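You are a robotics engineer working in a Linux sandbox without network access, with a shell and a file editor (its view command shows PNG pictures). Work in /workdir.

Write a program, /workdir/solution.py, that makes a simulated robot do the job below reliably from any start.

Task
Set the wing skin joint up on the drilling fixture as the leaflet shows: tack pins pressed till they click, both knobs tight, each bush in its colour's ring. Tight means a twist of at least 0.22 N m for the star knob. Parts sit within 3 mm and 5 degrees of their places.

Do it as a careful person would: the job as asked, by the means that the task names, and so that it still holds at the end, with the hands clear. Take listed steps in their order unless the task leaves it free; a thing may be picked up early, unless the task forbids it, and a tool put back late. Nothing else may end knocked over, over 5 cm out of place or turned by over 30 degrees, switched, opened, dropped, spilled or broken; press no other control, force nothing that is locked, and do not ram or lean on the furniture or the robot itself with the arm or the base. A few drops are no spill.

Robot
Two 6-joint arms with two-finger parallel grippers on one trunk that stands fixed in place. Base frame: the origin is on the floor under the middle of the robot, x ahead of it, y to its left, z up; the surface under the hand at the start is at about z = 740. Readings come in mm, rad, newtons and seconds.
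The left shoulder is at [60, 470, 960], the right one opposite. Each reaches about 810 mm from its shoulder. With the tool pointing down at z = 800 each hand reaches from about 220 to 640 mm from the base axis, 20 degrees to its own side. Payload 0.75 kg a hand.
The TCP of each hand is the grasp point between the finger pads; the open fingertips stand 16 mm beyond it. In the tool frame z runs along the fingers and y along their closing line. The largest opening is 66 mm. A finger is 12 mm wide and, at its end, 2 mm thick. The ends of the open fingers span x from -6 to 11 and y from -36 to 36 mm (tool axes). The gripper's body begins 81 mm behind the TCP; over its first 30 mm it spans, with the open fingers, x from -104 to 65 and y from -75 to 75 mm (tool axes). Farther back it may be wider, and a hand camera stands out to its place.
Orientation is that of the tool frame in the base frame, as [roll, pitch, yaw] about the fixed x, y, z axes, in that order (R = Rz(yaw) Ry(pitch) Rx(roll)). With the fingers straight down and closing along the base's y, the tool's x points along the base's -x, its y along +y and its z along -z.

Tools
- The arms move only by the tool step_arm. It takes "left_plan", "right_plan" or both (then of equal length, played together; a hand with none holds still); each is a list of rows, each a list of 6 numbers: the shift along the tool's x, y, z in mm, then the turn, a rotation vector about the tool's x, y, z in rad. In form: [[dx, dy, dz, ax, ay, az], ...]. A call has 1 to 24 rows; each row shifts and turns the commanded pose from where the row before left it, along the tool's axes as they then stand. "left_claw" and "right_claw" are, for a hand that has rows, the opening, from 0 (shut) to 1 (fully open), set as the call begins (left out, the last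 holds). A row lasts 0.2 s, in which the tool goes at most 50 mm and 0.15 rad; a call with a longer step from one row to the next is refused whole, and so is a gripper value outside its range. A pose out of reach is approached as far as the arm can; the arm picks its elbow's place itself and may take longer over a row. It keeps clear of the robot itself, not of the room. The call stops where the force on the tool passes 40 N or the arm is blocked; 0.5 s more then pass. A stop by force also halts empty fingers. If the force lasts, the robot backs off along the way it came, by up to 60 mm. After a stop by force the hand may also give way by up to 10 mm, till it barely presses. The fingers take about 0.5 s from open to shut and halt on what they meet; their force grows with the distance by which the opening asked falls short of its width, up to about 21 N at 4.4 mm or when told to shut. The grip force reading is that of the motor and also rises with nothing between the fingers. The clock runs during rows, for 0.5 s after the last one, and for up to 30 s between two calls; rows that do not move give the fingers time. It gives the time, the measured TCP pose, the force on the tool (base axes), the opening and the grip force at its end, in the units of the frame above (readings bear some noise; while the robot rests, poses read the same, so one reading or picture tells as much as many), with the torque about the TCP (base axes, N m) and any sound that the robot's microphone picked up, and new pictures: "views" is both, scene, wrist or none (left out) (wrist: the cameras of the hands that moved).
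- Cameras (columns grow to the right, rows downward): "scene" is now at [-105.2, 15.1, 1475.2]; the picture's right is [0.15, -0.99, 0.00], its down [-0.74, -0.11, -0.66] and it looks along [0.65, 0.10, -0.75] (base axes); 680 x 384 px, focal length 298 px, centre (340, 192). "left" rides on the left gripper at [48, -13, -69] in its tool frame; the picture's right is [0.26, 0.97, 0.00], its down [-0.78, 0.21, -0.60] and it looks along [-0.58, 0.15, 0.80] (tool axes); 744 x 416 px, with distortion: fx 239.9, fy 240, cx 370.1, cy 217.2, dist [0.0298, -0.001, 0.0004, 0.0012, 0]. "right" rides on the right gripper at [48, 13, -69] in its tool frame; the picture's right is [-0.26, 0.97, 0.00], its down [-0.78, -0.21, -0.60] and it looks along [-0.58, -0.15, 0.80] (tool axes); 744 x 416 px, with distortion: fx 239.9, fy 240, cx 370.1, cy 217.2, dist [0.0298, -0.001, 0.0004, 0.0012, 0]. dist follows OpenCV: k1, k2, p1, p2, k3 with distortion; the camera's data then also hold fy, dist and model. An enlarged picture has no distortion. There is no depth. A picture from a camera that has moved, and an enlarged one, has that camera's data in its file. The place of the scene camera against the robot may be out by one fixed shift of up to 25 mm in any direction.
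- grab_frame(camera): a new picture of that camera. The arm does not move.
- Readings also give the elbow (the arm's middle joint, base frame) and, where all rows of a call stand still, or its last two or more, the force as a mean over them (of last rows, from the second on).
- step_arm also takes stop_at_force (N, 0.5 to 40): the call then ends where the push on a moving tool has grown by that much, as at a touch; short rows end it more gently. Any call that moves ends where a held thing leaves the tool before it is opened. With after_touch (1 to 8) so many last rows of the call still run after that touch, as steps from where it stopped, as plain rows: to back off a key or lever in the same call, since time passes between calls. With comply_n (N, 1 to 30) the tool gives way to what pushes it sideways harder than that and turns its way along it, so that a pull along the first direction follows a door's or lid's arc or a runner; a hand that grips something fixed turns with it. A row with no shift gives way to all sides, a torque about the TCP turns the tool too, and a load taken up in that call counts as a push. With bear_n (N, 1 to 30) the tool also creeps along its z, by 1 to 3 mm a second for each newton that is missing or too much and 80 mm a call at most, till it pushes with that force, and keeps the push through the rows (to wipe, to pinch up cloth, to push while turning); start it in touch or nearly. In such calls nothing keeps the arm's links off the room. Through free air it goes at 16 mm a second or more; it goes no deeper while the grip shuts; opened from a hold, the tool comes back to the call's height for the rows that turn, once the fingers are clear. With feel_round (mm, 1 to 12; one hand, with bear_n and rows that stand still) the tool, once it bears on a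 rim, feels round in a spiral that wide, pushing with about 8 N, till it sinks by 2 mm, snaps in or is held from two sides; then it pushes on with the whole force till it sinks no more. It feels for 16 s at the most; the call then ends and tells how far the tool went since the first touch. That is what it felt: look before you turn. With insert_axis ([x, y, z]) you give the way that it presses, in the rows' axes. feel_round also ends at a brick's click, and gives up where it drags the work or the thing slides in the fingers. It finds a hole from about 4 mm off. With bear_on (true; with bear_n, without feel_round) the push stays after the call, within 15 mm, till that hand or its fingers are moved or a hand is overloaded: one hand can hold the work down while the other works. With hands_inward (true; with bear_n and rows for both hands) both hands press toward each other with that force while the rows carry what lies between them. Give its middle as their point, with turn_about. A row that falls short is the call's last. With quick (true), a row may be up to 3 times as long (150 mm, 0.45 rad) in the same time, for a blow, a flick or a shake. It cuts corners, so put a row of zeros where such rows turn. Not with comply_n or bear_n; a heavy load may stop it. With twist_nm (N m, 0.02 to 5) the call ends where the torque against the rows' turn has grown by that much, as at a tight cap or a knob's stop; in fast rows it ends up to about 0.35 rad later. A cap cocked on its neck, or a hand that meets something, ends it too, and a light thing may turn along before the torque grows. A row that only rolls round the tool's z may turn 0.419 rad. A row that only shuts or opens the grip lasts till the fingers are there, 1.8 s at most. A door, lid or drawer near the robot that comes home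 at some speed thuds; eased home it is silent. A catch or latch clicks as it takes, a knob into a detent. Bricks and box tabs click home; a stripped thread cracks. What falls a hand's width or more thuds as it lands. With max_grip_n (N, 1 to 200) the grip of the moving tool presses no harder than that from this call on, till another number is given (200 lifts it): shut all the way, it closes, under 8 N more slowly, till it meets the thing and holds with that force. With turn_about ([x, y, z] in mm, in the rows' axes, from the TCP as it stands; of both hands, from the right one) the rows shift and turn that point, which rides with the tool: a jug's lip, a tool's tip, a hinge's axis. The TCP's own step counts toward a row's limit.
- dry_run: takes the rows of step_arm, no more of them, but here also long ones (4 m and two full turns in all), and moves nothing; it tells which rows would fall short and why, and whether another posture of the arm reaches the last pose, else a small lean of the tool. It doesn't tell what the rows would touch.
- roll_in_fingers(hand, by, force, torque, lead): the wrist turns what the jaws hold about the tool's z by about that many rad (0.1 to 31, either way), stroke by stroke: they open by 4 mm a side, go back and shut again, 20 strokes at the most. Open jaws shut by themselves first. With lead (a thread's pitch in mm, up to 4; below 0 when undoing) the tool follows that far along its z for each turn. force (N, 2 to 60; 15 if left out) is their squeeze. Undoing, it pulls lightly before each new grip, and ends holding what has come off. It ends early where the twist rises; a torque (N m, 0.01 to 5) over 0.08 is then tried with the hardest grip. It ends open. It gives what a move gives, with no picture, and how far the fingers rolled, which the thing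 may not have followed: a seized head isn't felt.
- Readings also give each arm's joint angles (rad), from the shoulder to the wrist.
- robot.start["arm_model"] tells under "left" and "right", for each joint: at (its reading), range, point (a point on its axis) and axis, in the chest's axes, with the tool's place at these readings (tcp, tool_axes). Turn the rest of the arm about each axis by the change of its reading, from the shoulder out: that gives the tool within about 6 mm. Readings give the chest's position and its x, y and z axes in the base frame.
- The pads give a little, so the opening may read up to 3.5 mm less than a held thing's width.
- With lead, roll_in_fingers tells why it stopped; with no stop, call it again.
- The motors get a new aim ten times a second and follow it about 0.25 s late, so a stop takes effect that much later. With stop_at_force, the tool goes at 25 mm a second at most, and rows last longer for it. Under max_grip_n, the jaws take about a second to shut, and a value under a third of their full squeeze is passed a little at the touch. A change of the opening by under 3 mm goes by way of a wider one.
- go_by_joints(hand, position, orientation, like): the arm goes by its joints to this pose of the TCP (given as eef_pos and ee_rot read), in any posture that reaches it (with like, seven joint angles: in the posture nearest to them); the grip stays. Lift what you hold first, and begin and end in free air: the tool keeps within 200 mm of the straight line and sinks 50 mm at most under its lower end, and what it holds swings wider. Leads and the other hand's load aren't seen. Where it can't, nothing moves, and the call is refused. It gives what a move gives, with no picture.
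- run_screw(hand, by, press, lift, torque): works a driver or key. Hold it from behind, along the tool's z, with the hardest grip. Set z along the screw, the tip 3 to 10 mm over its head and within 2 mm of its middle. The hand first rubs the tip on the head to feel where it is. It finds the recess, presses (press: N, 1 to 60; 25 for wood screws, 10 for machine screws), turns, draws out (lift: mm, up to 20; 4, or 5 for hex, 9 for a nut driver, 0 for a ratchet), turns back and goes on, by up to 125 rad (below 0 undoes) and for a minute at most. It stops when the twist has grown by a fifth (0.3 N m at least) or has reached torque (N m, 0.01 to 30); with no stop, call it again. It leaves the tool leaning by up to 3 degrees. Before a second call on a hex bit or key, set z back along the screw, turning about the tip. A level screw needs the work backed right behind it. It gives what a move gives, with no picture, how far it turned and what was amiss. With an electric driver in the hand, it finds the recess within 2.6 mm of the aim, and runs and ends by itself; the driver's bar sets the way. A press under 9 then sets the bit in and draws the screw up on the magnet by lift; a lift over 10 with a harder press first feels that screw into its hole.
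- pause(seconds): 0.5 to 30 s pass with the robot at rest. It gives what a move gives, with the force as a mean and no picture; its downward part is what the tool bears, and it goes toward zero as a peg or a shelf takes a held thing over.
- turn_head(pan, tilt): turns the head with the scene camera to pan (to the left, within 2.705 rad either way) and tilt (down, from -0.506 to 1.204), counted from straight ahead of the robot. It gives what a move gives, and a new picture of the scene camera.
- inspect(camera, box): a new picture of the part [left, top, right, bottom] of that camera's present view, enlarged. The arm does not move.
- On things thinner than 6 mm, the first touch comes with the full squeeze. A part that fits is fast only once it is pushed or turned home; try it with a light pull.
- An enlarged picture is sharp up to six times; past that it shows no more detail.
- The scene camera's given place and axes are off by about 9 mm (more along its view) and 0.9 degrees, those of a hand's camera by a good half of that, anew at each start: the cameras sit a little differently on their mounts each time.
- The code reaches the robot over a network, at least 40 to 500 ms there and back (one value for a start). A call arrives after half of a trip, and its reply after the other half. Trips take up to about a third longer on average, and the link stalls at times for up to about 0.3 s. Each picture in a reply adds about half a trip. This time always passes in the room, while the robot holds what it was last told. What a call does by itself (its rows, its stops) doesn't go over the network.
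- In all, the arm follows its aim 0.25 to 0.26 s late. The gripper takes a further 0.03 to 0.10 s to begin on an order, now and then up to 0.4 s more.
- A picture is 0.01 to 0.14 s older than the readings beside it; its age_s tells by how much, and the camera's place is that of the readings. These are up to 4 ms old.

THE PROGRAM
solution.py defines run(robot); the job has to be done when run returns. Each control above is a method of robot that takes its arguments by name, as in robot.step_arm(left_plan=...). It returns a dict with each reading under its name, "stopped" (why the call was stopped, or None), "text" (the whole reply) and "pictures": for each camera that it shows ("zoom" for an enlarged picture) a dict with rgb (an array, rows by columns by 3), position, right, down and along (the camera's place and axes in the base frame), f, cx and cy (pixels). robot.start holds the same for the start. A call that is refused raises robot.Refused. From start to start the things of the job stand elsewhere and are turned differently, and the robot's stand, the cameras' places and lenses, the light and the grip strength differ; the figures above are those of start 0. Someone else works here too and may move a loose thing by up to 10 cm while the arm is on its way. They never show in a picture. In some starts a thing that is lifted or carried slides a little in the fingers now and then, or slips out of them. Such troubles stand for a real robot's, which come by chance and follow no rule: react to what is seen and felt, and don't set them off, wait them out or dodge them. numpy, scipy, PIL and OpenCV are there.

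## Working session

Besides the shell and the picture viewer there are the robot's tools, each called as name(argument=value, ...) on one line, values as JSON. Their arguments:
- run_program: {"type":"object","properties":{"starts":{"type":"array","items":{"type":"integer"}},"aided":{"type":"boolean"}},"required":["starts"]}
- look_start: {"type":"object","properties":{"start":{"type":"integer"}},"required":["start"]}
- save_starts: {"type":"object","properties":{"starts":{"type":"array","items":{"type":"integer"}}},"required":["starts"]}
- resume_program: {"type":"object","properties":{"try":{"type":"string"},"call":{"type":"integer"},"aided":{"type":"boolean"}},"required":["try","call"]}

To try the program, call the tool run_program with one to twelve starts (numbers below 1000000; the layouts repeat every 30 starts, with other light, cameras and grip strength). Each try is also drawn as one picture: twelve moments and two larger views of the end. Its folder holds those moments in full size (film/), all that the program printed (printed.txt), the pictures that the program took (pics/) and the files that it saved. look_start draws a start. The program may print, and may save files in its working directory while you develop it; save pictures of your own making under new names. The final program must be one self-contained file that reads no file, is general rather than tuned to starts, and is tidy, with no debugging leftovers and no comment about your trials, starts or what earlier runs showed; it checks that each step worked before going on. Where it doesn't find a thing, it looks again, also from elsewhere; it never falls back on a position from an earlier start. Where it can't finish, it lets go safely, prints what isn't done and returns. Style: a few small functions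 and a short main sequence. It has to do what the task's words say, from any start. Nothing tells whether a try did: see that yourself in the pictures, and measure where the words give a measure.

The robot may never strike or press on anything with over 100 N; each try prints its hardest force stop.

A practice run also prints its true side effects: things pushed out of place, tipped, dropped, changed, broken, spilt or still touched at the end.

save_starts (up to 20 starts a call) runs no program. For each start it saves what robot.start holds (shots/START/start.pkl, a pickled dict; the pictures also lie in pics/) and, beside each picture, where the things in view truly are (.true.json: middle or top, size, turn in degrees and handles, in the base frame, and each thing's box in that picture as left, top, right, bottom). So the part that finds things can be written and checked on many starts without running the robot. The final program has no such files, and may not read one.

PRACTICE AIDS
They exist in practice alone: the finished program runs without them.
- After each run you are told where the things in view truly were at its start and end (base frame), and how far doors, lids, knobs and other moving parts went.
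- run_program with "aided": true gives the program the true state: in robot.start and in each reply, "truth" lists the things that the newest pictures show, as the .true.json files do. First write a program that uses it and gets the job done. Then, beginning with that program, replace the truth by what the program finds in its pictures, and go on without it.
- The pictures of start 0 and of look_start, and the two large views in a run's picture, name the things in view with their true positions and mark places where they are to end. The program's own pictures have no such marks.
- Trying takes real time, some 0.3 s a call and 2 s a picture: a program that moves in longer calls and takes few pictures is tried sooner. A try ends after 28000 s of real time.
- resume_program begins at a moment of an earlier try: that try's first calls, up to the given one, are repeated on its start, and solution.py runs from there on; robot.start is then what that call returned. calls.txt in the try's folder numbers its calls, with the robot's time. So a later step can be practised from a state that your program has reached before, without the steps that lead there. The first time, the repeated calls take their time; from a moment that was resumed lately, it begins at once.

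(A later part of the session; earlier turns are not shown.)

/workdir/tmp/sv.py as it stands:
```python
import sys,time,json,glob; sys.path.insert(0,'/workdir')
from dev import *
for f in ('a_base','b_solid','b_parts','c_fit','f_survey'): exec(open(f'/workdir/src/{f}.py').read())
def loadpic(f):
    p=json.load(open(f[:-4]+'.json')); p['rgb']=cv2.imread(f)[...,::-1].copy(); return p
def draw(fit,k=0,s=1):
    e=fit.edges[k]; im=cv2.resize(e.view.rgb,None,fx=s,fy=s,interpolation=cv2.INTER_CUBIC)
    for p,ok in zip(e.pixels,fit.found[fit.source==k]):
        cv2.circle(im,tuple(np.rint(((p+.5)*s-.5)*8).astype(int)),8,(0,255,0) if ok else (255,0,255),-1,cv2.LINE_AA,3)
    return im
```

```bash
cd /workdir; cat src/e_arm.py src/g_cell.py
```

```text
# ---------------------------------------------------------------- the arms

PINCH = np.array([2.8, 0., 11.])
WIDEST = 66.
STRETCH = 592.
FRICTION = .006


class Relief:
    """The heights of some bodies, seen from above."""

    def __init__(self, bodies, middle=(550, 0), reach=900, cell=4.):
        self.corner, self.cell, self.widened = np.array(middle[:2]) - reach, cell, {}
        self.heights = np.full((int(2 * reach / cell),) * 2, TABLE, np.float32)
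        solids = [apply(body.frame, solid.points) for body in bodies for solid in body.solids]
        for corners in sorted(solids, key=lambda corners: corners[:, 2].max()):
            paint(self.heights, (corners[:, :2] - self.corner) / cell, corners[:, 2].max())

    def clearance(self, points, margin):
        """How high the points are, at the least, above all that is within a margin of them."""
        if margin not in self.widened:
            size = 2 * round(margin / self.cell) + 1
            self.widened[margin] = cv2.dilate(self.heights, cv2.getStructuringElement(cv2.MORPH_ELLIPSE, (size, size)))
        at = np.clip(np.rint((points[..., :2] - self.corner) / self.cell), 0, len(self.heights) - 1).astype(int)
        return (points[..., 2] - self.widened[margin][at[..., 1], at[..., 0]]).min(-1)


def between(start, end, share):
    return nudged(start, gap(start, end) * share)


class Arm:
    """An arm with soft joints. Its readings are off, and a Kalman filter learns by how much from its camera."""

    def __init__(self, cell, name, side):
        self.cell, self.name, self.side = cell, name, side
        self.shoulder = np.array([60., 470. * side, 960.])
        self.home = pose((340, 500 * side, 1060), hand_axes(0, 0))
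        self.hand, self.links = Body('palm'), [Body('link'), Body('link')]
        self.fingers = [Body(('finger', side), parent=self.hand) for side in SIDES]
        self.errors, self.doubt = np.zeros(21), np.eye(21)
        self.lag = np.array([0, -.009, .002, 0, -.005, 0])
        self.reading, self.command, self.held = self.home, None, None
        self.read(cell.robot.start)
        self.lens = cell.robot.start['pictures'][name]
        self.camera = Body('camera', inv(self.reading) @ camera_frame(self.lens), self.hand)

    def joints(self, frame):
        return joints_for(self.shoulder, frame)[0]

    def effects(self, reading):
        """How far each of the errors moves the hand off a reading: of the joints, tool, base and a local rest."""
        return np.c_[jacobian(self.shoulder, self.joints(reading)) * (.02, .02, .025, .05, .04, .06),
                     loose(3, 1, reading[:3, :3]), loose((14, 14, 4), 0), loose(.7, .25)]

    def read(self, reply):
        reading = pose(reply[self.name + '_eef_pos'], Rotation.from_euler('xyz', reply[self.name + '_ee_rot']).as_matrix())
        kept = np.r_[np.ones(15), np.full(6, np.exp(-norm(gap(self.reading, reading) * np.repeat((1, 200), 3)) / 200))]
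        self.errors, self.doubt = kept * self.errors, np.outer(kept, kept) * self.doubt + np.diag(1 - kept ** 2)
        self.reading, self.width = reading, reply[self.name + '_grip_width']
        self.force = np.array(reply[self.name + '_ft_force'])
        self.hand.frame = nudged(reading, self.effects(reading) @ self.errors)
        for finger, side in zip(self.fingers, SIDES):
            finger.local = pose((0, side * self.width / 2, 0))
        frames = links(self.shoulder, self.joints(self.hand.frame))
        self.links[0].frame, self.links[1].frame = frames[1], frames[3]

    def prior(self):
        effects = self.effects(self.reading)
        return np.linalg.cholesky(effects @ self.doubt @ effects.T + np.diag(np.repeat((.2, .001), 3)) ** 2)

    def learn(self, fit):
        effects, before = self.effects(self.reading), fit.free[self.hand] @ fit.free[self.hand].T
        gain = self.doubt @ effects.T @ inv(before)
        self.errors = self.errors + gain @ gap(fit.first[self.hand], self.hand.frame)
        self.doubt = self.doubt - gain @ (before - fit.spread(self.hand)) @ gain.T

    def reading_at(self, frame):
        reading = frame
        for _ in range(3):
            reading = nudged(frame, -self.effects(reading) @ self.errors)
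        return reading

    def command_for(self, frame):
        return links(self.shoulder, self.joints(self.reading_at(frame)) + self.lag)[-1]

    def anchor(self):
        """Rows only shift the commanded pose; in free air, this sets it to a known one."""
        self.command = links(self.shoulder, self.joints(self.reading) + self.lag)[-1]
        self.cell.call('go_by_joints', hand=self.name, position=self.command[:3, 3].tolist(),
                       orientation=Rotation.from_matrix(self.command[:3, :3]).as_euler('xyz').tolist())

    def send(self, commands, opening=None, **options):
        """Leads the commanded pose through some frames; tells why that stopped early, if it did."""
        path = [self.command]
        for command in commands:
            start, step = path[-1], gap(path[-1], command)
            count = int(max(norm(step[:3]) / 45, norm(step[3:]) / .14)) + 1
            path += [between(start, command, (i + 1) / count) for i in range(count)]
        if opening is not None:
            options[self.name + '_claw'] = float(np.clip(opening / WIDEST, 0, 1))
        for first in range(0, len(path) - 1, 24):
            part = path[first:first + 25]
            steps = [inv(a) @ b for a, b in zip(part, part[1:])]
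            options[self.name + '_plan'] = [[*step[:3, 3].tolist(), *turn_of(step[:3, :3]).tolist()] for step in steps]
            stopped, self.command = self.cell.call('step_arm', **options)['stopped'], part[-1]
            if stopped:
                self.command = min((between(a, b, share) for a, b in zip(part, part[1:]) for share in np.linspace(0, 1, 9)),
                                   key=lambda frame: norm(gap(frame, self.reading) * np.repeat((1, 200), 3)))
                return stopped

    def move(self, commands, opening=None, **options):
        """As send, where nothing is expected in the way."""
        stopped = self.send(commands, opening, **options)
        if stopped:
            raise Trouble(f'the {self.name} arm stopped: {stopped}')

    def grip(self, opening, **options):
        return self.send([self.command] * 4, opening, **options)

    def rise(self, height):
        self.move([shifted(self.command, UP * z) for z in (height * .1, height * .3, height * .65, height)])

    def route(self, goal):
        """Frames that lead up, across above all that is in the way, and down to just above the goal."""
        relief = Relief([thing for thing in self.cell.things if thing is not self.held])
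        carried = [self.hand, *self.fingers] + [self.held] * bool(self.held)
        points = apply(inv(self.hand.frame), np.concatenate([body.outline() for body in carried]))
        start, end = self.joints(self.hand.frame), self.joints(goal)
        count = int(max(norm(gap(self.hand.frame, goal)[:3]) / 28, np.abs(end - start).max() / .09)) + 3
        shares, routes = (1 - np.cos(np.linspace(0, np.pi, count))) / 2, []
        for bend in (0, .15, .3, .45):
            frames = [links(self.shoulder, start + (end - start) * share
                            + bend * np.sin(np.pi * share) * np.array([0, -1, 1.4, 0, 0, 0]))[-1] for share in shares]
            needed = np.array([frame[2, 3] + max(22 - relief.clearance(apply(frame, points), 20), 0) for frame in frames])
            heights = np.minimum(np.maximum.accumulate(needed), np.maximum.accumulate(needed[::-1])[::-1])
            heights = maximum_filter1d(heights, 3)
            routes.append((heights.max() + 100 * bend, [shifted(f, UP * (z - f[2, 3])) for f, z in zip(frames, heights)]))
        return min(routes, key=lambda route: route[0])[1]

    def travel(self, goal, opening=None):
        if self.command is None:
            self.anchor()
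        commands = [self.command_for(frame) for frame in self.route(goal)]
        above, last = commands[0][2, 3] - self.command[2, 3], self.command_for(goal)
        up = [shifted(self.command, UP * z) for z in np.arange(8, above, 16)]
        down = [shifted(last, UP * z) for z in (20, 14, 9, 5, 2, 0, 0)]
        self.move(up + commands + down, opening)

    def settle(self, body, goal, tolerance):
        """Brings the hand, or what it holds, onto a frame, and tells how far off it stays.

        Friction holds the joints wherever they stop, so each correction lifts the hand and lowers it again.
        """
        half = LONG.get(body.kind, 0)
        slack = np.array([.008, .008, 0] if half else [.012, .012, .03])
        for tries in range(10):
            miss = gap(body.frame, goal)
            off = max(norm(miss[:2] + np.cross(miss[3:], goal[:3, 0] * half * side)[:2]) for side in SIDES)
            note(f'settle {body.kind} off {off:.2f} miss {miss[:3].round(1)} {(miss[3:] * 1e3).round()} lag {(self.lag * 1e3).round()} F {self.force}')  #dev
            if off < tolerance * (1 + tries / 12) and abs(miss[2]) < 2.5 and norm(miss[3:5]) < .025 or tries == 9:
                return off
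            miss[3:] -= np.clip(miss[3:], -slack, slack)
            wanted = self.joints(self.reading_at(nudged(body.frame, miss) @ inv(body.frame) @ self.hand.frame))
            now = self.joints(self.reading)
            trailing = self.joints(self.command) - now
            self.lag = self.lag + (trailing - self.lag) * (1 if tries == 0 else .7)
            self.lag[0] = FRICTION * np.sign(wanted[0] - now[0]) * (abs(wanted[0] - now[0]) > .0005)
            pulled = links(self.shoulder, wanted + self.lag)[-1]
            self.lag[0] = 0
            last = links(self.shoulder, wanted + self.lag)[-1]
            self.move([shifted(pulled, UP * z) for z in (12, 24, 18, 12)] + [shifted(last, UP * z) for z in (8, 4, 2, 0)])

    def lower(self, depth, force):
        """Straight down, till that deep or till it pushes with that force."""
        count = int(depth / 5) + 1
        return self.send([shifted(self.command, -UP * depth * (i + 1) / count) for i in range(count)], stop_at_force=force)


# ---------------------------------------------------------------- looking

class Cell:
    """The robot, and what is known of the things on the bench."""

    def __init__(self, robot):
        self.robot, self.things, self.placed, self.eye = robot, [], [], Body('camera')
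        self.arms = [Arm(self, 'left', 1), Arm(self, 'right', -1)]

    def call(self, control, **arguments):
        self.reply = getattr(self.robot, control)(**arguments)
        for arm in self.arms:
            arm.read(self.reply)
        return self.reply

    def find(self, kind):
        return [thing for thing in self.things if thing.kind == kind]

    def scene(self, without=None):
        return self.things + [body for arm in self.arms for body in arm.fingers + ([arm.hand] + arm.links) * (arm is not without)]

    def view(self, points, arm=None):
        """An enlarged picture that shows the points, from a hand's camera or else from the head's."""
        name, camera, lens = (arm.name, arm.camera, arm.lens) if arm else ('scene', self.eye, self.lens)
        seen = apply(inv(camera.frame), points)
        pixels = lens['f'] * seen[:, :2] / np.maximum(seen[:, 2:], 20) + (lens['cx'], lens['cy'])
        size = np.array(lens['rgb'].shape[1::-1])
        half = np.clip((np.ptp(pixels, axis=0) / size).max() / 2, 1 / 12, .45) * size
        middle = np.clip((pixels.min(0) + pixels.max(0)) / 2, half, size - half)
        box = np.r_[middle - half, middle + half].astype(int).tolist()
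        return View(self.robot.inspect(camera=name, box=box)['pictures']['zoom'], camera)

    def bench_views(self):
        return [self.view([(x, y + side * 270, TABLE) for x in (215, 900) for side in SIDES]) for y in (480, 0, -480)]

    def look(self, arm, points, bodies, free=(), from_head=False):
        """Fits the hand's true frame, and those of the free bodies, to new pictures."""
        views = [self.view(points, arm)] + ([self.view(points)] if from_head else [])
        free = {arm.hand: arm.prior(), **dict(free), **({self.eye: loose(.3, .04)} if from_head else {})}
        snapshot(self, views, bodies, free)  #dev
        fit = Fit(views, bodies, self.scene(), free)
        show(fit)  #dev
        return fit


def around(place, reach):
    return place + np.r_[np.eye(3), -np.eye(3)] * reach


def park(cell, *arms):
    for arm in arms or cell.arms:
        if norm(arm.hand.place - arm.home[:3, 3]) > 60:
            arm.travel(arm.home)


def find_missing(cell, views, kinds):
    """Adds to the known things what the views show of those that are missing."""
    for kind in kinds:
        while len(cell.find(kind)) < WANTED[kind]:
            middle = cell.things[0].place[1] if cell.things else 0
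            score, body = search_bench(kind, views, cell.scene(), np.array([(220, middle - 630), (860, middle + 630)]))
            note(f'find {kind} {score:.2f} {body and body.place.round(1)}')  #dev
            if score < .3:
                break
            cell.things.append(body)


def survey(cell):
    """Finds everything on the bench; the parts' known sizes correct the head camera's tilt and height."""
    cell.lens = cell.call('turn_head', pan=0, tilt=.88)['pictures']['scene']
    cell.eye.frame = camera_frame(cell.lens)
    views = cell.bench_views()
    for kinds in (['fixture'], list(WANTED)[:6]):
        find_missing(cell, views, kinds)
        Fit(views, cell.things, cell.scene(), {cell.eye: loose((0, 0, 12), (.8, .8, 0)),
                                              **{thing: on_bench(thing, 10, 1) for thing in cell.things}},
            2 if len(kinds) == 1 else 0)
    find_missing(cell, views, WANTED)


def calibrate_camera(cell, arm):
    """Finds a hand camera's place on the hand from its sight of the fingers."""
    prior = loose(3, .5)
    for opening in (WIDEST, 24):
        arm.grip(opening)
        fit = Fit([cell.view(around(arm.hand.place, 45), arm)], arm.fingers, arm.fingers, {arm.camera: prior})
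        show(fit)  #dev
        prior = np.linalg.cholesky(fit.spread(arm.camera))


def calibrate_arm(cell, arm):
    """Learns an arm's errors from its sight of the fixture in several postures."""
    fixture, good = cell.things[0], 0
    for y, z, heading, lean in ((130, 130, .9, .3), (90, 110, 1.55, .5), (170, 110, .1, 0), (60, 110, .7, .75),
                                (150, 150, 1.2, .1), (120, 120, .5, .3)):
        arm.travel(pose(fixture.place + (-50, y * arm.side, z), hand_axes(-heading * arm.side, lean)), WIDEST)
        fit = cell.look(arm, around(fixture.place, 200), cell.things[:6])
        if fit.support()[0] > .5:
            arm.learn(fit)
            good += 1
        else:
            fit.undo()
        if good == 4:
            return
    raise Trouble(f'the {arm.name} camera does not make the fixture out')
```

```bash
cd /workdir; cat src/h_plan.py src/i_skills.py src/j_main.py src/z_dev.py
```

```text
# ---------------------------------------------------------------- choosing an arm and a grasp

GRIPS = dict(board=((0, 0, 10), 50), skin=((0, 12, 13), 5), stringer=((0, 0, 13), 4), jig=((0, 0, 8.5), 58),
             pin=((0, 0, 40), 12.8), spacer=((0, 0, 13), 22), knob=((0, 0, 18), 33),
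             **{colour: ((0, 0, 38), 20) for colour in BUSHES})


class Seat:
    """Where a part belongs, on a support or on the bench, and how far above that it starts to go in."""

    def __init__(self, kind, support, local, entry):
        self.kind, self.support, self.local, self.entry = kind, support, local, entry

    @property
    def frame(self):
        return self.support.frame @ self.local if self.support else self.local


def spins(count):
    return [flat(0, 0, 0, 2 * np.pi * k / count) for k in range(count)]


def grasps(kind):
    """Frames of the hand in the part's, each with how awkward it is."""
    for heading in (0, np.pi)[:1 + (kind == 'skin')]:
        for back in (0, 15, 30, 45) if kind == 'skin' else (0,):
            for lean in np.radians(np.arange(0, 56, 5)):
                place = np.add(GRIPS[kind][0], (-back * np.cos(heading), 0, 0))
                yield (lean / .5) ** 2 + (back / 10) ** 2, pose(place, hand_axes(heading, lean)) @ pose(-PINCH)


def strain(arm, hand):
    """How awkward a frame of the hand is for the arm."""
    if joints_for(arm.shoulder, hand)[1] > STRETCH + 25:
        return np.inf
    reading = nudged(hand, -arm.effects(hand) @ arm.errors)
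    (q, low), (_, high) = (joints_for(arm.shoulder, shifted(reading, UP * z)) for z in (0, 60))
    if max(low, high) > STRETCH or (q < LOWEST).any() or (q > HIGHEST).any():
        return np.inf
    return (max(low - 550, 0) / 16) ** 2 + (.3 / q[4]) ** 2 + (q[3] / 1.5) ** 2 + (q[5] / 2) ** 4


class Site:
    """The room for a hand around a part, where it is or where it is to be."""

    def __init__(self, cell, part, frame, count):
        others = [thing for thing in cell.things if thing is not part]
        self.frames, self.width = [frame @ spin for spin in spins(count)], GRIPS[part.kind][1]
        self.for_fingers = Relief(others, frame[:3, 3], 170, 1.)
        self.for_palm = Relief(others + [Body(part.kind, frame)], frame[:3, 3], 330, 3.)

    def crowding(self, hand, opening):
        fingers = apply(hand, np.concatenate([outline_of(('finger', side), 4) + (0, side * opening / 2, 0) for side in SIDES]))
        palm = apply(hand, outline_of('palm', 10))
        return (sum(cost for margin, cost in ((1, np.inf), (3, 6), (6, 2)) if self.for_fingers.clearance(fingers, margin) < .5)
                + sum(cost for margin, cost in ((3, np.inf), (9, 4), (18, 1)) if self.for_palm.clearance(palm, margin) < margin))

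    def best(self, arm, grasp, gaps=(16, 9)):
        """The least cost of a grasp here, with the part's frame and the opening for it."""
        best = np.inf, None, None
        for cost, frame in sorted(((strain(arm, frame @ grasp), frame) for frame in self.frames), key=lambda found: found[0]):
            for rank, extra in enumerate(gaps):
                if cost + rank < best[0]:
                    opening = min(self.width + extra, WIDEST)
                    best = min(best, (cost + rank + self.crowding(frame @ grasp, opening), frame, opening),
                               key=lambda found: found[0])
        return best


def seat_site(cell, part, seat):
    return Site(cell, part, seat.frame, TURNS[part.kind] if part.kind in LONG else 24)


def plan(cell, part, seat):
    """The best way to carry a part to a seat with one hand: its cost, the arm, the grasp and the opening."""
    source, target = Site(cell, part, part.frame, TURNS.get(part.kind, 24)), seat_site(cell, part, seat)
    best = np.inf, None, None, None
    for (cost, grasp), arm in itertools.product(grasps(part.kind), cell.arms):
        if cost < best[0]:
            taking, frame, opening = source.best(arm, grasp)
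            if cost + taking < best[0]:
                best = min(best, (cost + taking + target.best(arm, grasp, (8,))[0], arm, inv(part.frame) @ frame @ grasp, opening),
                           key=lambda found: found[0])
    return best


# ---------------------------------------------------------------- taking and setting down

def focus(body, frame):
    """Points that a picture has to take in to show a part at a frame, and what is next to it."""
    reach = LONG.get(body.kind, 0) + 15
    return np.r_[around(frame[:3, 3] + UP * 15, 48), apply(frame, [(-reach, 0, 0), (reach, 0, 0)])]


def pick(cell, arm, part, grasp, opening):
    hand = part.frame @ grasp
    above = part.outline()[:, 2].max() - hand[2, 3] + 28
    arm.travel(shifted(hand, UP * above), opening)
    prior = loose((1.5, 1.5, .3), (1.5, 1.5, 0)) if part.kind == 'pin' else on_bench(part, 1.5, 1 if part.kind in LONG else 5)
    fit = cell.look(arm, focus(part, part.frame), [part], {part: prior})
    if fit.support(part)[0] < .4:
        fit.undo()
        raise Trouble(f'the {part.kind} is not where it was')
    arm.learn(fit)
    hand = part.frame @ grasp
    arm.settle(arm.hand, shifted(hand, UP * above), 1.)
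    arm.lower(arm.hand.place[2] - hand[2, 3], 10)
    note(f'pick miss {gap(arm.hand.frame, hand).round(3)}')  #dev
    if arm.hand.place[2] - hand[2, 3] > 4:
        raise Trouble(f'the fingers met something above the {part.kind}')
    arm.grip(0)
    note(f'pick width {arm.width} miss {gap(arm.hand.frame, hand).round(3)}')  #dev
    if not -4.5 < arm.width - GRIPS[part.kind][1] < 4:
        raise Trouble(f'the fingers missed the {part.kind}')
    part.attach(arm.hand)
    arm.held = part
    part.local = shifted(part.local, (0, -apply(part.local, GRIPS[part.kind][0])[1], 0))


def in_hand(arm, shift, pitch):
    """The prior of the held part: the jaws fix it across, but it may sit higher, or turned between them."""
    return loose((shift, .5, shift), (1.5, pitch, 1.5), arm.hand.frame[:3, :3], apply(arm.hand.frame, PINCH) - arm.held.place)


def sight(cell, arm, seat):
    """Measures how the held part stands to its seat."""
    part = arm.held
    near = [thing for thing in [cell.things[0]] + cell.placed if seat.support]
    free = {seat.support: on_bench(seat.support, .3, .1)} if seat.support in cell.placed else {}
    for shift, pitch in ((1.2, 2), (4, 10)):
        fit = cell.look(arm, focus(part, shifted(part.frame, -UP * 12)), [part] + near,
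                        {part: in_hand(arm, shift, pitch), **free}, from_head=True)
        if fit.support(part)[0] > .45:
            arm.learn(fit)
            note(f'in hand {gap(fit.first[part], part.local).round(3)} hand {gap(fit.first[arm.hand], arm.hand.frame).round(3)}')  #dev
            return
        fit.undo()
    raise Trouble(f'the {part.kind} is not seen in the fingers')


def aim(cell, arm, seat):
    """The seat's frame, turned as suits the arm best."""
    cost, frame, _ = seat_site(cell, arm.held, seat).best(arm, inv(arm.held.local), (8,))
    if cost == np.inf:
        raise Trouble(f'the {seat.kind} cannot be set down as it sits in the fingers')
    return inv(seat.frame) @ frame


def insert(cell, arm, seat):
    part = arm.held
    spin = aim(cell, arm, seat)
    arm.travel(shifted(seat.frame @ spin, UP * (seat.entry + 9)) @ inv(part.local))
    for _ in range(5):
        sight(cell, arm, seat)
        goal = seat.frame @ spin
        arm.settle(part, shifted(goal, UP * (seat.entry + 4)), .6)
        stopped = arm.lower(part.place[2] - goal[2, 3] + 6, 10)
        note(f'insert miss {gap(part.frame, goal).round(3)} F {arm.force} {stopped}')  #dev
        if part.place[2] - goal[2, 3] < 2.5:
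            return
        arm.rise(goal[2, 3] + seat.entry + 20 - part.place[2])
    raise Trouble(f'the {part.kind} does not go in')


def release(cell, arm, seat):
    part = arm.held
    arm.held = None
    part.attach(None)
    arm.grip(GRIPS[part.kind][1] + 8)
    part.frame = min((seat.frame @ spin for spin in spins(TURNS[part.kind] if part.kind in LONG else 72)),
                     key=lambda frame: norm(gap(frame, part.frame)[3:]))
    arm.rise(part.outline()[:, 2].max() - arm.hand.place[2] + 36)
    fit = cell.look(arm, focus(part, part.frame), [part, cell.things[0]] + cell.placed, {part: loose(1.5, 1 if part.kind in LONG else 3)})
    note(f'released {part.kind} off {gap(fit.first[part], part.frame).round(3)}')  #dev
    arm.learn(fit)


def carry(cell, part, seat, way):
    _, arm, grasp, opening = way
    park(cell, cell.arms[arm.side > 0])
    pick(cell, arm, part, grasp, opening)
    insert(cell, arm, seat)
    release(cell, arm, seat)


# ---------------------------------------------------------------- the job

def leaflet_order(cell):
    """The seats, in the order in which they are to be filled."""
    fixture, stringer, jig = (cell.find(kind)[0] for kind in ('fixture', 'stringer', 'jig'))
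    return ([Seat('board', fixture, flat(0, 0, 12), 16),
             Seat('skin', fixture, flat(0, 38, 28), 8), Seat('skin', fixture, flat(0, -38, 28, np.pi), 8),
             Seat('stringer', fixture, flat(0, 0, 32), 54)]
            + [Seat('pin', stringer, flat(100 * x, 21 * y, -10), 14) for x, y in CORNERS]
            + [Seat('spacer', fixture, flat(155 * x, 0, 36), 50) for x in SIDES]
            + [Seat('jig', fixture, flat(0, 0, 60), 26)]
            + [Seat('knob', fixture, flat(155 * x, 0, 72), 14) for x in SIDES]
            + [Seat(colour, jig, flat(x, y, -17), 29) for x, y, colour in RINGS])


def fill(cell, seat):
    loose_parts = [part for part in cell.find(seat.kind) if part not in cell.placed]
    way, part = min(((plan(cell, part, seat), part) for part in loose_parts), key=lambda found: found[0][0])
    note(f'==== {seat.kind} {part.place.round()} -> {seat.frame[:3, 3].round()} cost {way[0]:.1f} {way[1] and (way[1].name, np.degrees(np.arccos(-way[2][2, 2])).round(), way[3])}')  #dev
    if way[0] == np.inf:
        raise Trouble('out of reach')
    carry(cell, part, seat, way)
    cell.placed.append(part)


def prepare(robot):
    cell = Cell(robot)
    for arm in cell.arms:
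        arm.travel(arm.home)
        calibrate_camera(cell, arm)
    survey(cell)
    for arm in cell.arms[::-1]:
        calibrate_arm(cell, arm)
        if arm.side < 0:
            park(cell, arm)
    cell.todo = leaflet_order(cell)
    return cell


def run(robot):
    robot = dev_start(robot)  #dev
    cell = resumed(robot) or prepare(robot)
    while cell.todo and dev_go(cell):
        fill(cell, cell.todo[0])
        cell.todo.pop(0)


# ---- development aids
import pickle as _pk, time as _tm, sys as _sys, types as _ty, os as _os, json as _js
np.set_printoptions(precision=3, suppress=True, linewidth=200)
_m = _sys.modules['sol'] = _ty.ModuleType('sol')
for _n, _c in list(globals().items()):
    if isinstance(_c, type) and _c.__module__ == Body.__module__ and _n != 'Body':
        setattr(_m, _n, _c)
_m.Body = Body
for _c in list(vars(_m).values()):
    if isinstance(_c, type): _c.__module__ = 'sol'
Cell.__getstate__ = lambda self: {k: v for k, v in self.__dict__.items() if k not in ('robot', 'reply')}
View.__getstate__ = lambda self: {k: v for k, v in self.__dict__.items() if k not in ('smooth', 'masks')}
def _set(self, d):
    self.__dict__.update(d); self.smooth = cv2.GaussianBlur(self.rgb.astype(np.float32), (0, 0), .8)
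View.__setstate__ = _set
DEV = dict(n=0, t=0, t0=_tm.time(), on=False, cfg={})
class Logged:
    def __init__(self, robot):
        self.r = robot; self.Refused = robot.Refused; self.start = robot.start; self.f = open('log.pkl', 'wb')
    def __getattr__(self, name):
        def call(**kw):
            DEV['n'] += 1
            rep = getattr(self.r, name)(**kw)
            DEV['t'] = rep.get('time_s', DEV['t'])
            _pk.dump((name, kw, {k: v for k, v in rep.items() if k != 'pictures'}, DEV['n']), self.f); self.f.flush()
            if rep.get('stopped'): note(f'   stopped: {rep["stopped"][:110]}')
            extra = [l for l in rep['text'].split('\n') if not l.startswith(('left_', 'right_', 'time_s', 'chest', 'head pan', 'stopped')) and 'joints allow' not in l]
            if extra and name not in ('inspect', 'turn_head'): note(f'   text: {" / ".join(extra)[:300]}')
            return rep
        return call
def note(text):
    if DEV['on']: DEV['out'].write(f'{DEV["n"]:4d} {DEV["t"]:6.0f} {_tm.time() - DEV["t0"]:5.0f} {text}\n')
    else: print(text)
def dev_start(robot):
    DEV['out'] = open('out.txt', 'w', buffering=1); DEV['on'] = True; _os.makedirs('dbg', exist_ok=True)
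    DEV['cfg'] = _js.load(open('/workdir/dev.json'))
    return Logged(robot)
def overlay(fit, k=0, s=1):
    e = fit.edges[k]; im = cv2.resize(e.view.rgb, None, fx=s, fy=s, interpolation=cv2.INTER_CUBIC)
    for p, ok in zip(e.pixels, fit.found[fit.source == k]):
        cv2.circle(im, tuple(np.rint(((p + .5) * s - .5) * 8).astype(int)), 8, (0, 255, 0) if ok else (255, 0, 255), -1, cv2.LINE_AA, 3)
    return im
def show(fit):
    note('look ' + ' '.join(f'{str(b.kind)[:8]} {fit.support(b)[0]:.2f}/{fit.support(b)[1]}' for b in fit.bodies if (fit.owner == b).any()) + f' |x| {norm(fit.x):.1f}')
    if DEV['on']:
        ims = [cv2.resize(overlay(fit, k), (744, 417)) for k in range(len(fit.views))]
        cv2.imwrite(f'dbg/{DEV["n"]:04d}.jpg', np.hstack(ims)[..., ::-1], [1, 92])
def snapshot(cell, *more):
    if DEV['on']: _pk.dump((cell, *more), open(f'dbg/{DEV["n"]:04d}.pkl', 'wb'))
def dev_go(cell):
    _pk.dump(cell, open(f'state{DEV["n"]:04d}_{len(cell.todo)}.pkl', 'wb'))
    return len(cell.todo) > DEV['cfg'].get('left', 0)
def resumed(robot):
    if DEV['cfg'].get('resume'):
        cell = _pk.load(open(DEV['cfg']['resume'], 'rb')); cell.robot = robot
        DEV['n'] = int(_os.path.basename(DEV['cfg']['resume'])[5:9])
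        for arm in cell.arms: arm.read(robot.start)
        return cell
```

```bash
cd /workdir; cat src/f_survey.py; cat src/e3.py; cat src/log.py; cat solution.py | tail -60; ls tmp
```

```text
# ---------------------------------------------------------------- finding things

MAP_CORNER, MAP_SIZE = np.array([100., -820.]), np.array([900, 1640])
TURNS = dict(fixture=2, block=2, board=2, stringer=2, jig=2, skin=1, leaflet=1, knob=6)
WANTED = dict(fixture=1, jig=1, stringer=1, board=1, skin=2, block=1, leaflet=1,
              pin=4, knob=2, spacer=2, blue=2, yellow=2, white=2)


def paint(image, points, value):
    """Fills the outline of some points, given as columns and rows."""
    cv2.fillConvexPoly(image, cv2.convexHull(np.rint(np.clip(points, -3e3, 3e3) * 8).astype(np.int32)), value, shift=3)


def evidence(view, body, scene):
    """The share of the body's visible pixels that look more like it than like what is behind it."""
    corners = view.project(apply(body.frame, np.concatenate([solid.points for solid in body.solids])))
    low, high = np.maximum(corners.min(0), 0), np.minimum(corners.max(0), view.size - 1)
    if (high - low < 2).any():
        return 0., 0
    pixels = np.stack(np.meshgrid(*np.linspace(low, high, 30).T), -1).reshape(-1, 2)
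    others = [other for other in scene if other is not body]
    _, with_it, owner = cast(view.camera.place, view.rays(pixels), [body] + others)
    pixels, with_it = pixels[owner == 0], with_it[owner == 0]
    without = cast(view.camera.place, view.rays(pixels), others)[1]
    telling = norm(tone(with_it) - tone(without), axis=1) > .15
    seen = tone(view.gain * view.colours(pixels)) if len(pixels) else with_it
    like, unlike = norm(seen - tone(with_it), axis=1), norm(seen - tone(without), axis=1)
    return ((like < unlike) & (like < .4))[telling].sum() / max(telling.sum(), 1), telling.sum()


def unexplained(view, scene, colour):
    """The pixels of a colour that no known thing accounts for."""
    covered = {name: np.zeros(view.size[::-1], np.uint8) for name in COLOURS}
    for body in scene:
        for solid in body.solids:
            corners = apply(body.frame, solid.points)
            if ((corners - view.camera.place) @ view.camera.frame[:3, 2] > 5).all():
                paint(covered[solid.colour], view.project(corners), 1)
    mask = view.masks[colour] | view.masks['grey'] & (colour == 'black')
    for name, area in covered.items():
        anything = name in (colour, 'paper', 'black') or colour == 'print'
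        mask = mask & ~((cv2.dilate(area, np.ones((3, 3))) > 0) & (view.masks[name] | anything))
    return mask.astype(np.float32)


def colour_map(views, scene, colour, heights, cell):
    """From above: where something unknown of a colour may reach through the given heights."""
    xs, ys = (corner + np.arange(0, size, cell) for corner, size in zip(MAP_CORNER, MAP_SIZE))
    points = np.stack(np.broadcast_arrays(xs[None], ys[:, None], TABLE + np.reshape(heights, (-1, 1, 1))), -1)
    found = np.zeros(points.shape[1:3], np.float32)
    for view in views:
        mask = unexplained(view, scene, colour)
        layers = [cv2.remap(mask, layer[..., 0], layer[..., 1], cv2.INTER_LINEAR)
                  for layer in view.project(points).astype(np.float32)]
        found = np.maximum(found, np.min(layers, axis=0))
    return found


def stencil(shape, frame, cell):
    """A filter that answers to the colour of the shape's first solid, with none of it around."""
    reach = int(max(norm(apply(frame, solid.points)[:, :2], axis=1).max() for solid in shape) / cell) + 5
    inside, whole = np.zeros((2, 2 * reach + 1, 2 * reach + 1), np.float32)
    for solid in sorted(shape, key=lambda solid: apply(frame, solid.points)[:, 2].max()):
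        corners = apply(frame, solid.points)[:, :2] / cell + reach
        paint(inside, corners, float(solid.colour == shape[0].colour))
        paint(whole, corners, 1)
    around = cv2.dilate(whole, np.ones((9, 9))) - cv2.dilate(whole, np.ones((3, 3)))
    return inside / inside.sum() - .6 * around / around.sum()


def guesses(kind, views, scene, region, count):
    """The frames on the bench where a thing of this kind is most likely to stand."""
    shape = [box(0, 20, 426, 40, -1, 0, 'print')] if kind == 'leaflet' else MODELS[kind]
    main = shape[0]
    cell = 4 if main.reach > 50 else 2
    seen = colour_map(views, scene, main.colour, np.percentile(main.points[:, 2], (0, 100)), cell)
    yaws = np.arange(0, 2 * np.pi / TURNS[kind], .1 if cell > 2 else .26) if kind in TURNS else [0.]
    if kind == 'leaflet':
        yaws = -np.pi / 2 + np.arange(-.5, .5, .03)
    scores = np.array([cv2.filter2D(seen, -1, stencil(shape, flat(0, 0, 0, yaw), cell),
                                    borderType=cv2.BORDER_CONSTANT) for yaw in yaws])
    best, frames = np.ascontiguousarray(scores.max(0)), []
    places = MAP_CORNER + cell * np.stack(np.indices(best.shape)[::-1], -1)
    best[((places < region[0]) | (places > region[1])).any(-1)] = 0
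    for body in scene:
        for solid in body.solids:
            corners = apply(body.frame, solid.points)
            if corners[:, 2].min() < TABLE + 15:
                paint(best, (corners[:, :2] - MAP_CORNER) / cell, 0)
    while len(frames) < count and best.max() > .15:
        at = np.unravel_index(best.argmax(), best.shape)
        frames.append(flat(*places[at], TABLE, yaws[scores[:, at[0], at[1]].argmax()]))
        best[norm(places - places[at], axis=-1) < max(14, main.reach / 4)] = 0
    return frames


def on_bench(body, shift, tilt):
    """The prior of a thing that stands level."""
    return loose((shift, shift, 0), (0, 0, tilt * (body.kind in TURNS)))


def likeness(body, views, scene, prior, more=()):
    """Fits a body to the views; tells from 0 to 1 how well they show it there."""
    views = [view for view in views if view.shows(view.project(body.place), -60)]
    if not views:
        return 0.
    fit = Fit(views, [body], scene + [body] * (body not in scene), {body: prior, **dict(more)})
    share, count = np.transpose([evidence(view, body, scene) for view in views])
    return fit.support()[0] * (share @ count) / (count.sum() + 10)


def search_bench(kind, views, scene, region):
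    """The likeliest thing of a kind that is not yet in the scene, and how like it the views are."""
    frames = guesses(kind, views, scene, region, 5 if kind not in TURNS or kind == 'knob' else 2)
    if kind == 'skin':
        frames += [frame @ flat(0, 0, 0, np.pi) for frame in frames]
    if kind == 'pin':
        frames = [block.frame @ flat(x, y, 14) for block in scene if block.kind == 'block' for x, y in BLOCK_HOLES]
    best = 0., None
    for frame in frames:
        body = Body(kind, frame)
        if all(norm(other.place - body.place) > 19 for other in scene if other.kind == kind):
            shift = 1 if kind == 'pin' else 12 if kind == 'leaflet' else 4
            score = likeness(body, views, scene, on_bench(body, shift, 10 if kind == 'knob' else 2.5))
            best = max(best, (score, body), key=lambda found: found[0])
    return best


def run(robot):
    import sys; sys.stdout=open('out.txt','w',buffering=1)
    robot=Logged(robot)
    L,R=A(robot,'left'),A(robot,'right')
    L.cmd[:3,:3]=hand_axes(0,0)
    S=np.array([60,470,960.])
    T=pose([470,120,870],hand_axes(-1.0,.35)); L.go(T,hold=2)
    def rows(frames,**kw):
        out=[]
        for n in frames:
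            d=inv(L.cmd)@n; out.append(np.r_[d[:3,3],turn_of(d[:3,:3])].tolist()); L.cmd=n
        L.st=robot.step_arm(left_plan=out,**kw)
    def show(tag,pic=False):
        e=gap(T,L.read()); print(tag,e[:3].round(1),(e[3:]*1e3).round(0),L.st['left_ft_force'])
        if pic: robot.inspect(camera='left',box=[186,10,558,218])
    for k in range(10): rows([shifted(T,[.01,0,0]),T]); show('tiny',True)
    for k in range(10): rows([shifted(T,[.3*k,0,0])]); show('ramp',True)
    for k in range(14):
        t=shifted(T,[0,max(k-4,0)*.5,0]); rows([shifted(t,[0,0,z]) for z in (12,24,18,12,8,4,2,0)]); show(f'updown {max(k-4,0)*.5}')
    for k in range(14):
        t=shifted(T,[0,max(k-4,0)*.5,0]); q=joints_for(S,t)[0]; d=np.array([30,-45,-30,40,40,40])*1e-3
        rows([links(S,q+d*z)[-1] for z in (.5,1,.75,.5,.3,.15,.05,0)]); show(f'joints {max(k-4,0)*.5}')
    for k in range(12):
        t=shifted(T,[0,max(k-4,0)*.5,0])
        L.st=robot.go_by_joints(hand='left',position=t[:3,3].tolist(),orientation=Rotation.from_matrix(t[:3,:3]).as_euler('xyz').tolist()); show(f'gbj {L.st["time_s"]}')
    print(L.st['text'])
# ---- development logging
import pickle as _pk, time as _tm
class Logged:
    def __init__(self, robot):
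        self.r=robot; self.Refused=robot.Refused; self.start=robot.start; self.n=0; self.tag=''
        self.f=open('log.pkl','wb'); self.put('start',{},robot.start)
    def put(self,name,kw,rep):
        d={k:v for k,v in rep.items() if k!='pictures'}
        d['pictures']={c:{k:(v if k!='rgb' else cv2.imencode('.png',v)[1]) for k,v in p.items()} for c,p in rep.get('pictures',{}).items()}
        _pk.dump((name,kw,d,self.tag),self.f); self.f.flush()
    def __getattr__(self,name):
        def call(**kw):
            self.n+=1
            try: rep=getattr(self.r,name)(**kw)
            except self.Refused as e:
                self.put(name,kw,{'refused':str(e)}); raise
            self.put(name,kw,rep); return rep
        return call
class Logged:
    def __init__(self, robot):
        self.r = robot; self.Refused = robot.Refused; self.start = robot.start; self.f = open('log.pkl', 'wb')
    def __getattr__(self, name):
        def call(**kw):
            DEV['n'] += 1
            rep = getattr(self.r, name)(**kw)
            DEV['t'] = rep.get('time_s', DEV['t'])
            _pk.dump((name, kw, {k: v for k, v in rep.items() if k != 'pictures'}, DEV['n']), self.f); self.f.flush()
            if rep.get('stopped'): note(f'   stopped: {rep["stopped"][:110]}')
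            extra = [l for l in rep['text'].split('\n') if not l.startswith(('left_', 'right_', 'time_s', 'chest', 'head pan', 'stopped')) and 'joints allow' not in l]
            if extra and name not in ('inspect', 'turn_head'): note(f'   text: {" / ".join(extra)[:300]}')
            return rep
        return call
def note(text):
    if DEV['on']: DEV['out'].write(f'{DEV["n"]:4d} {DEV["t"]:6.0f} {_tm.time() - DEV["t0"]:5.0f} {text}\n')
    else: print(text)
def dev_start(robot):
    DEV['out'] = open('out.txt', 'w', buffering=1); DEV['on'] = True; _os.makedirs('dbg', exist_ok=True)
    DEV['cfg'] = _js.load(open('/workdir/dev.json'))
    return Logged(robot)
def overlay(fit, k=0, s=1):
    e = fit.edges[k]; im = cv2.resize(e.view.rgb, None, fx=s, fy=s, interpolation=cv2.INTER_CUBIC)
    for p, ok in zip(e.pixels, fit.found[fit.source == k]):
        cv2.circle(im, tuple(np.rint(((p + .5) * s - .5) * 8).astype(int)), 8, (0, 255, 0) if ok else (255, 0, 255), -1, cv2.LINE_AA, 3)
    return im
def show(fit):
    note('look ' + ' '.join(f'{str(b.kind)[:8]} {fit.support(b)[0]:.2f}/{fit.support(b)[1]}' for b in fit.bodies if (fit.owner == b).any()) + f' |x| {norm(fit.x):.1f}')
    if DEV['on']:
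        ims = [cv2.resize(overlay(fit, k), (744, 417)) for k in range(len(fit.views))]
        cv2.imwrite(f'dbg/{DEV["n"]:04d}.jpg', np.hstack(ims)[..., ::-1], [1, 92])
def snapshot(cell, *more):
    if DEV['on']: _pk.dump((cell, *more), open(f'dbg/{DEV["n"]:04d}.pkl', 'wb'))
def dev_go(cell):
    _pk.dump(cell, open(f'state{DEV["n"]:04d}_{len(cell.todo)}.pkl', 'wb'))
    return len(cell.todo) > DEV['cfg'].get('left', 0)
def resumed(robot):
    if DEV['cfg'].get('resume'):
        cell = _pk.load(open(DEV['cfg']['resume'], 'rb')); cell.robot = robot
        DEV['n'] = int(_os.path.basename(DEV['cfg']['resume'])[5:9])
        for arm in cell.arms: arm.read(robot.start)
        return cell

def run(robot):
    robot = dev_start(robot)
    cell = Cell(robot); L, R = cell.arms
    R.travel(R.home)
    for T in (pose([480, 130, 835], hand_axes(-1.57, .4)),):
      L.travel(shifted(T,UP*15)); T=shifted(T,UP*15)
      J = jacobian(L.shoulder, L.joints(T))
      d = L.joints(shifted(T,UP*5))-L.joints(T); s=np.sign(d); s[0]=1; note(f'{d*5e3} {joints_for(L.shoulder,T)}')
      def back(k3=.03, k=1): return np.r_[0,0,25,0,0,0]+k*J@np.array([.02,-s[2]*k3/2,s[2]*k3,s[3]*.012,-s[2]*k3/2,s[5]*.016])
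      ease=lambda n,p=1: [(1-(i+1)/n)**p for i in range(n)]
      for name,b,prof in (('old',back(k=0),[.5,1,.75,.5,.33,.17,.08,0]),('lin8',back(),[.6,1,1]+ease(8)),('quad8',back(),[.6,1,1]+ease(8,2)),('lin20',back(),[.6,1,1]+ease(20)),('quad20',back(),[.6,1,1]+ease(20,2)),
                          ('fast2',back(),[.6,1,1]+ease(2)),('lin4',back(),[.6,1,1]+ease(4)),('vert20',back(k=0),[.6,1,1]+ease(20))):
        out=[]
        for k in range(12):
            L.send([nudged(T,b*x) for x in prof])
            out.append(np.r_[gap(T,L.reading)*np.repeat((1,1e3),3),(L.joints(T)-L.joints(L.reading))*1e3])
        a=np.array(out[1:]); note(f'{name:7s} mean {a.mean(0).round(1)}\n{"":26s}sd {a.std(0).round(2)}')
G.pkl
a.png
b.png
ba.py
c.png
col.py
dims.py
ff.py
fing.py
geo.py
ims.pkl
k1.py
ke.py
ke2.py
layout0.pkl
layout1.pkl
layout10.pkl
layout2.pkl
layout3.pkl
layout4.pkl
layout5.pkl
layout6.pkl
layout7.pkl
layout8.pkl
layout9.pkl
leaf.py
o1.txt
o2.txt
p3.py
p4.py
p5.py
p6.py
pl.py
pl2.py
scenefits.pkl
sv.py
sv1.png
sv1.py
sv10.png
sv2.png
sv2.py
sv3.png
sv4.png
sv5.png
sv6.png
sv7.png
sv8.png
sv9.png
t.py
wr.pkl
wr.py
```

View /workdir/start0/pics/000_scene.png

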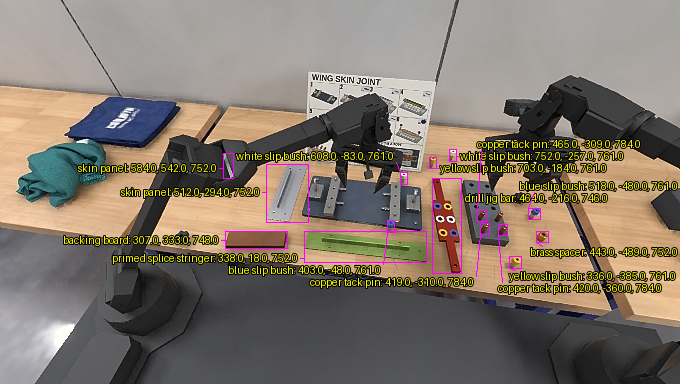

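```bash
cd /workdir; ls pics runs/002_start1 runs/003_start0 runs/003_start0/pics| head -60; cat tmp/leaf.py; cat runs/013_start2/out.txt | cut -c1-200 | tail -20
```

```text
pics:

runs/002_start1:
pics

runs/003_start0:
calls.txt
film
film.png
pics
printed.txt
solution.py

runs/003_start0/pics:
000_left.json
000_left.png
000_right.json
000_right.png
000_scene.json
000_scene.png
003_scene.json
003_scene.png
004_zoom.json
004_zoom.png
005_zoom.json
005_zoom.png
006_zoom.json
006_zoom.png
007_zoom.json
007_zoom.png
008_zoom.json
008_zoom.png
009_zoom.json
009_zoom.png
010_zoom.json
010_zoom.png
011_zoom.json
011_zoom.png
013_left.json
013_left.png
014_zoom.json
014_zoom.png
015_zoom.json
015_zoom.png
016_zoom.json
016_zoom.png
017_zoom.json
017_zoom.png
018_zoom.json
018_zoom.png
019_zoom.json
019_zoom.png
020_zoom.json
020_zoom.png
022_zoom.json
022_zoom.png
023_zoom.json
023_zoom.png
exec(open('/workdir/tmp/sv.py').read())
from scipy.optimize import least_squares
SF=pickle.load(open('/workdir/tmp/scenefits.pkl','rb'))
for s,px in ((2,[(264.5,156.5),(379,158.5),(378,73.5),(257,72)]),(8,[(950.5-680,166),(1041.5-680,158),(1040-680,91),(938.5-680,98)])):
    v=View(loadpic(f'/workdir/runs/004_start{s}/pics/004_scene.png'),Body('c',SF[s][1]))
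    def res(p):
        w,h,l=p[3:]; return (v.project(apply(flat(p[0],p[1],740,p[2]),[(-w,0,0),(w,0,0),(w,l,h),(-w,l,h)]))-px).ravel()
    r=least_squares(res,[700,0,-1.57,210,290,80]); print(r.x,r.fun)
   5     14     6 [  0.    -38.275 -22.405  17.945  55.405 -30.568] (array([-0.558,  0.635,  1.393, -0.422,  0.938,  1.234]), np.float64(500.57699514223447))
  17     43    17 old     mean [ -2.2   0.4  -6.4   7.4   9.1  -3.5   1.8 -10.   -3.2  -0.9   1.1  -1.8]
                          sd [0.55 0.26 0.65 0.77 1.19 0.64 0.71 1.8  3.52 1.03 2.87 1.76]
  29     79    30 lin8    mean [  2.6   3.5  -4.3  14.4   9.6  10.1  -5.3 -13.4  12.8 -13.7 -10.8  16. ]
                          sd [1.88 2.18 2.57 4.16 2.58 2.79 5.69 4.24 5.67 5.8  6.33 7.1 ]
  41    114    46 quad8   mean [  2.9   3.6  -4.1  18.8  10.    8.8  -4.5 -15.1  17.9 -19.5 -16.1  20.2]
                          sd [1.63 1.5  2.04 2.49 2.81 2.87 3.89 3.06 3.25 2.44 3.13 3.37]
  53    179    69 lin20   mean [  0.1   6.8  -3.8   7.2  -0.3  23.   -7.4   8.3 -27.5  -5.2  21.1  11.1]
                          sd [ 3.51  1.65  3.42  2.33  4.04  6.38  5.51  8.07 23.39  5.02 21.37  2.42]
  65    244    92 quad20  mean [ -5.6   7.4  -8.9   6.7  -1.8  29.8  -1.8  17.9 -64.8   1.6  52.3   8.9]
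                          sd [0.59 0.35 1.28 1.76 2.71 2.75 0.85 1.93 3.94 2.69 4.34 3.91]
  77    265   101 fast2   mean [ -6.4   7.1  -9.    5.3  -4.2  28.2  -0.4  20.6 -70.2   3.3  57.4   5.9]
                          sd [1.45 0.91 0.92 1.42 1.9  2.29 2.16 2.38 6.47 2.36 3.73 3.22]
  89    291   110 lin4    mean [ -5.5   8.1  -9.9   4.4  -6.1  30.5  -2.9  19.7 -72.3   4.8  61.9   3. ]
                          sd [0.88 0.99 1.3  1.03 2.22 2.14 1.68 1.69 5.94 2.2  4.72 3.9 ]
 101    356   133 vert20  mean [ -6.8   6.2 -17.2   2.9  -7.   28.6   1.4   8.  -79.1  12.4  80.9  -6. ]
                          sd [0.58 0.84 3.3  0.93 1.01 1.89 1.65 6.17 2.68 2.62 7.4  3.27]
```

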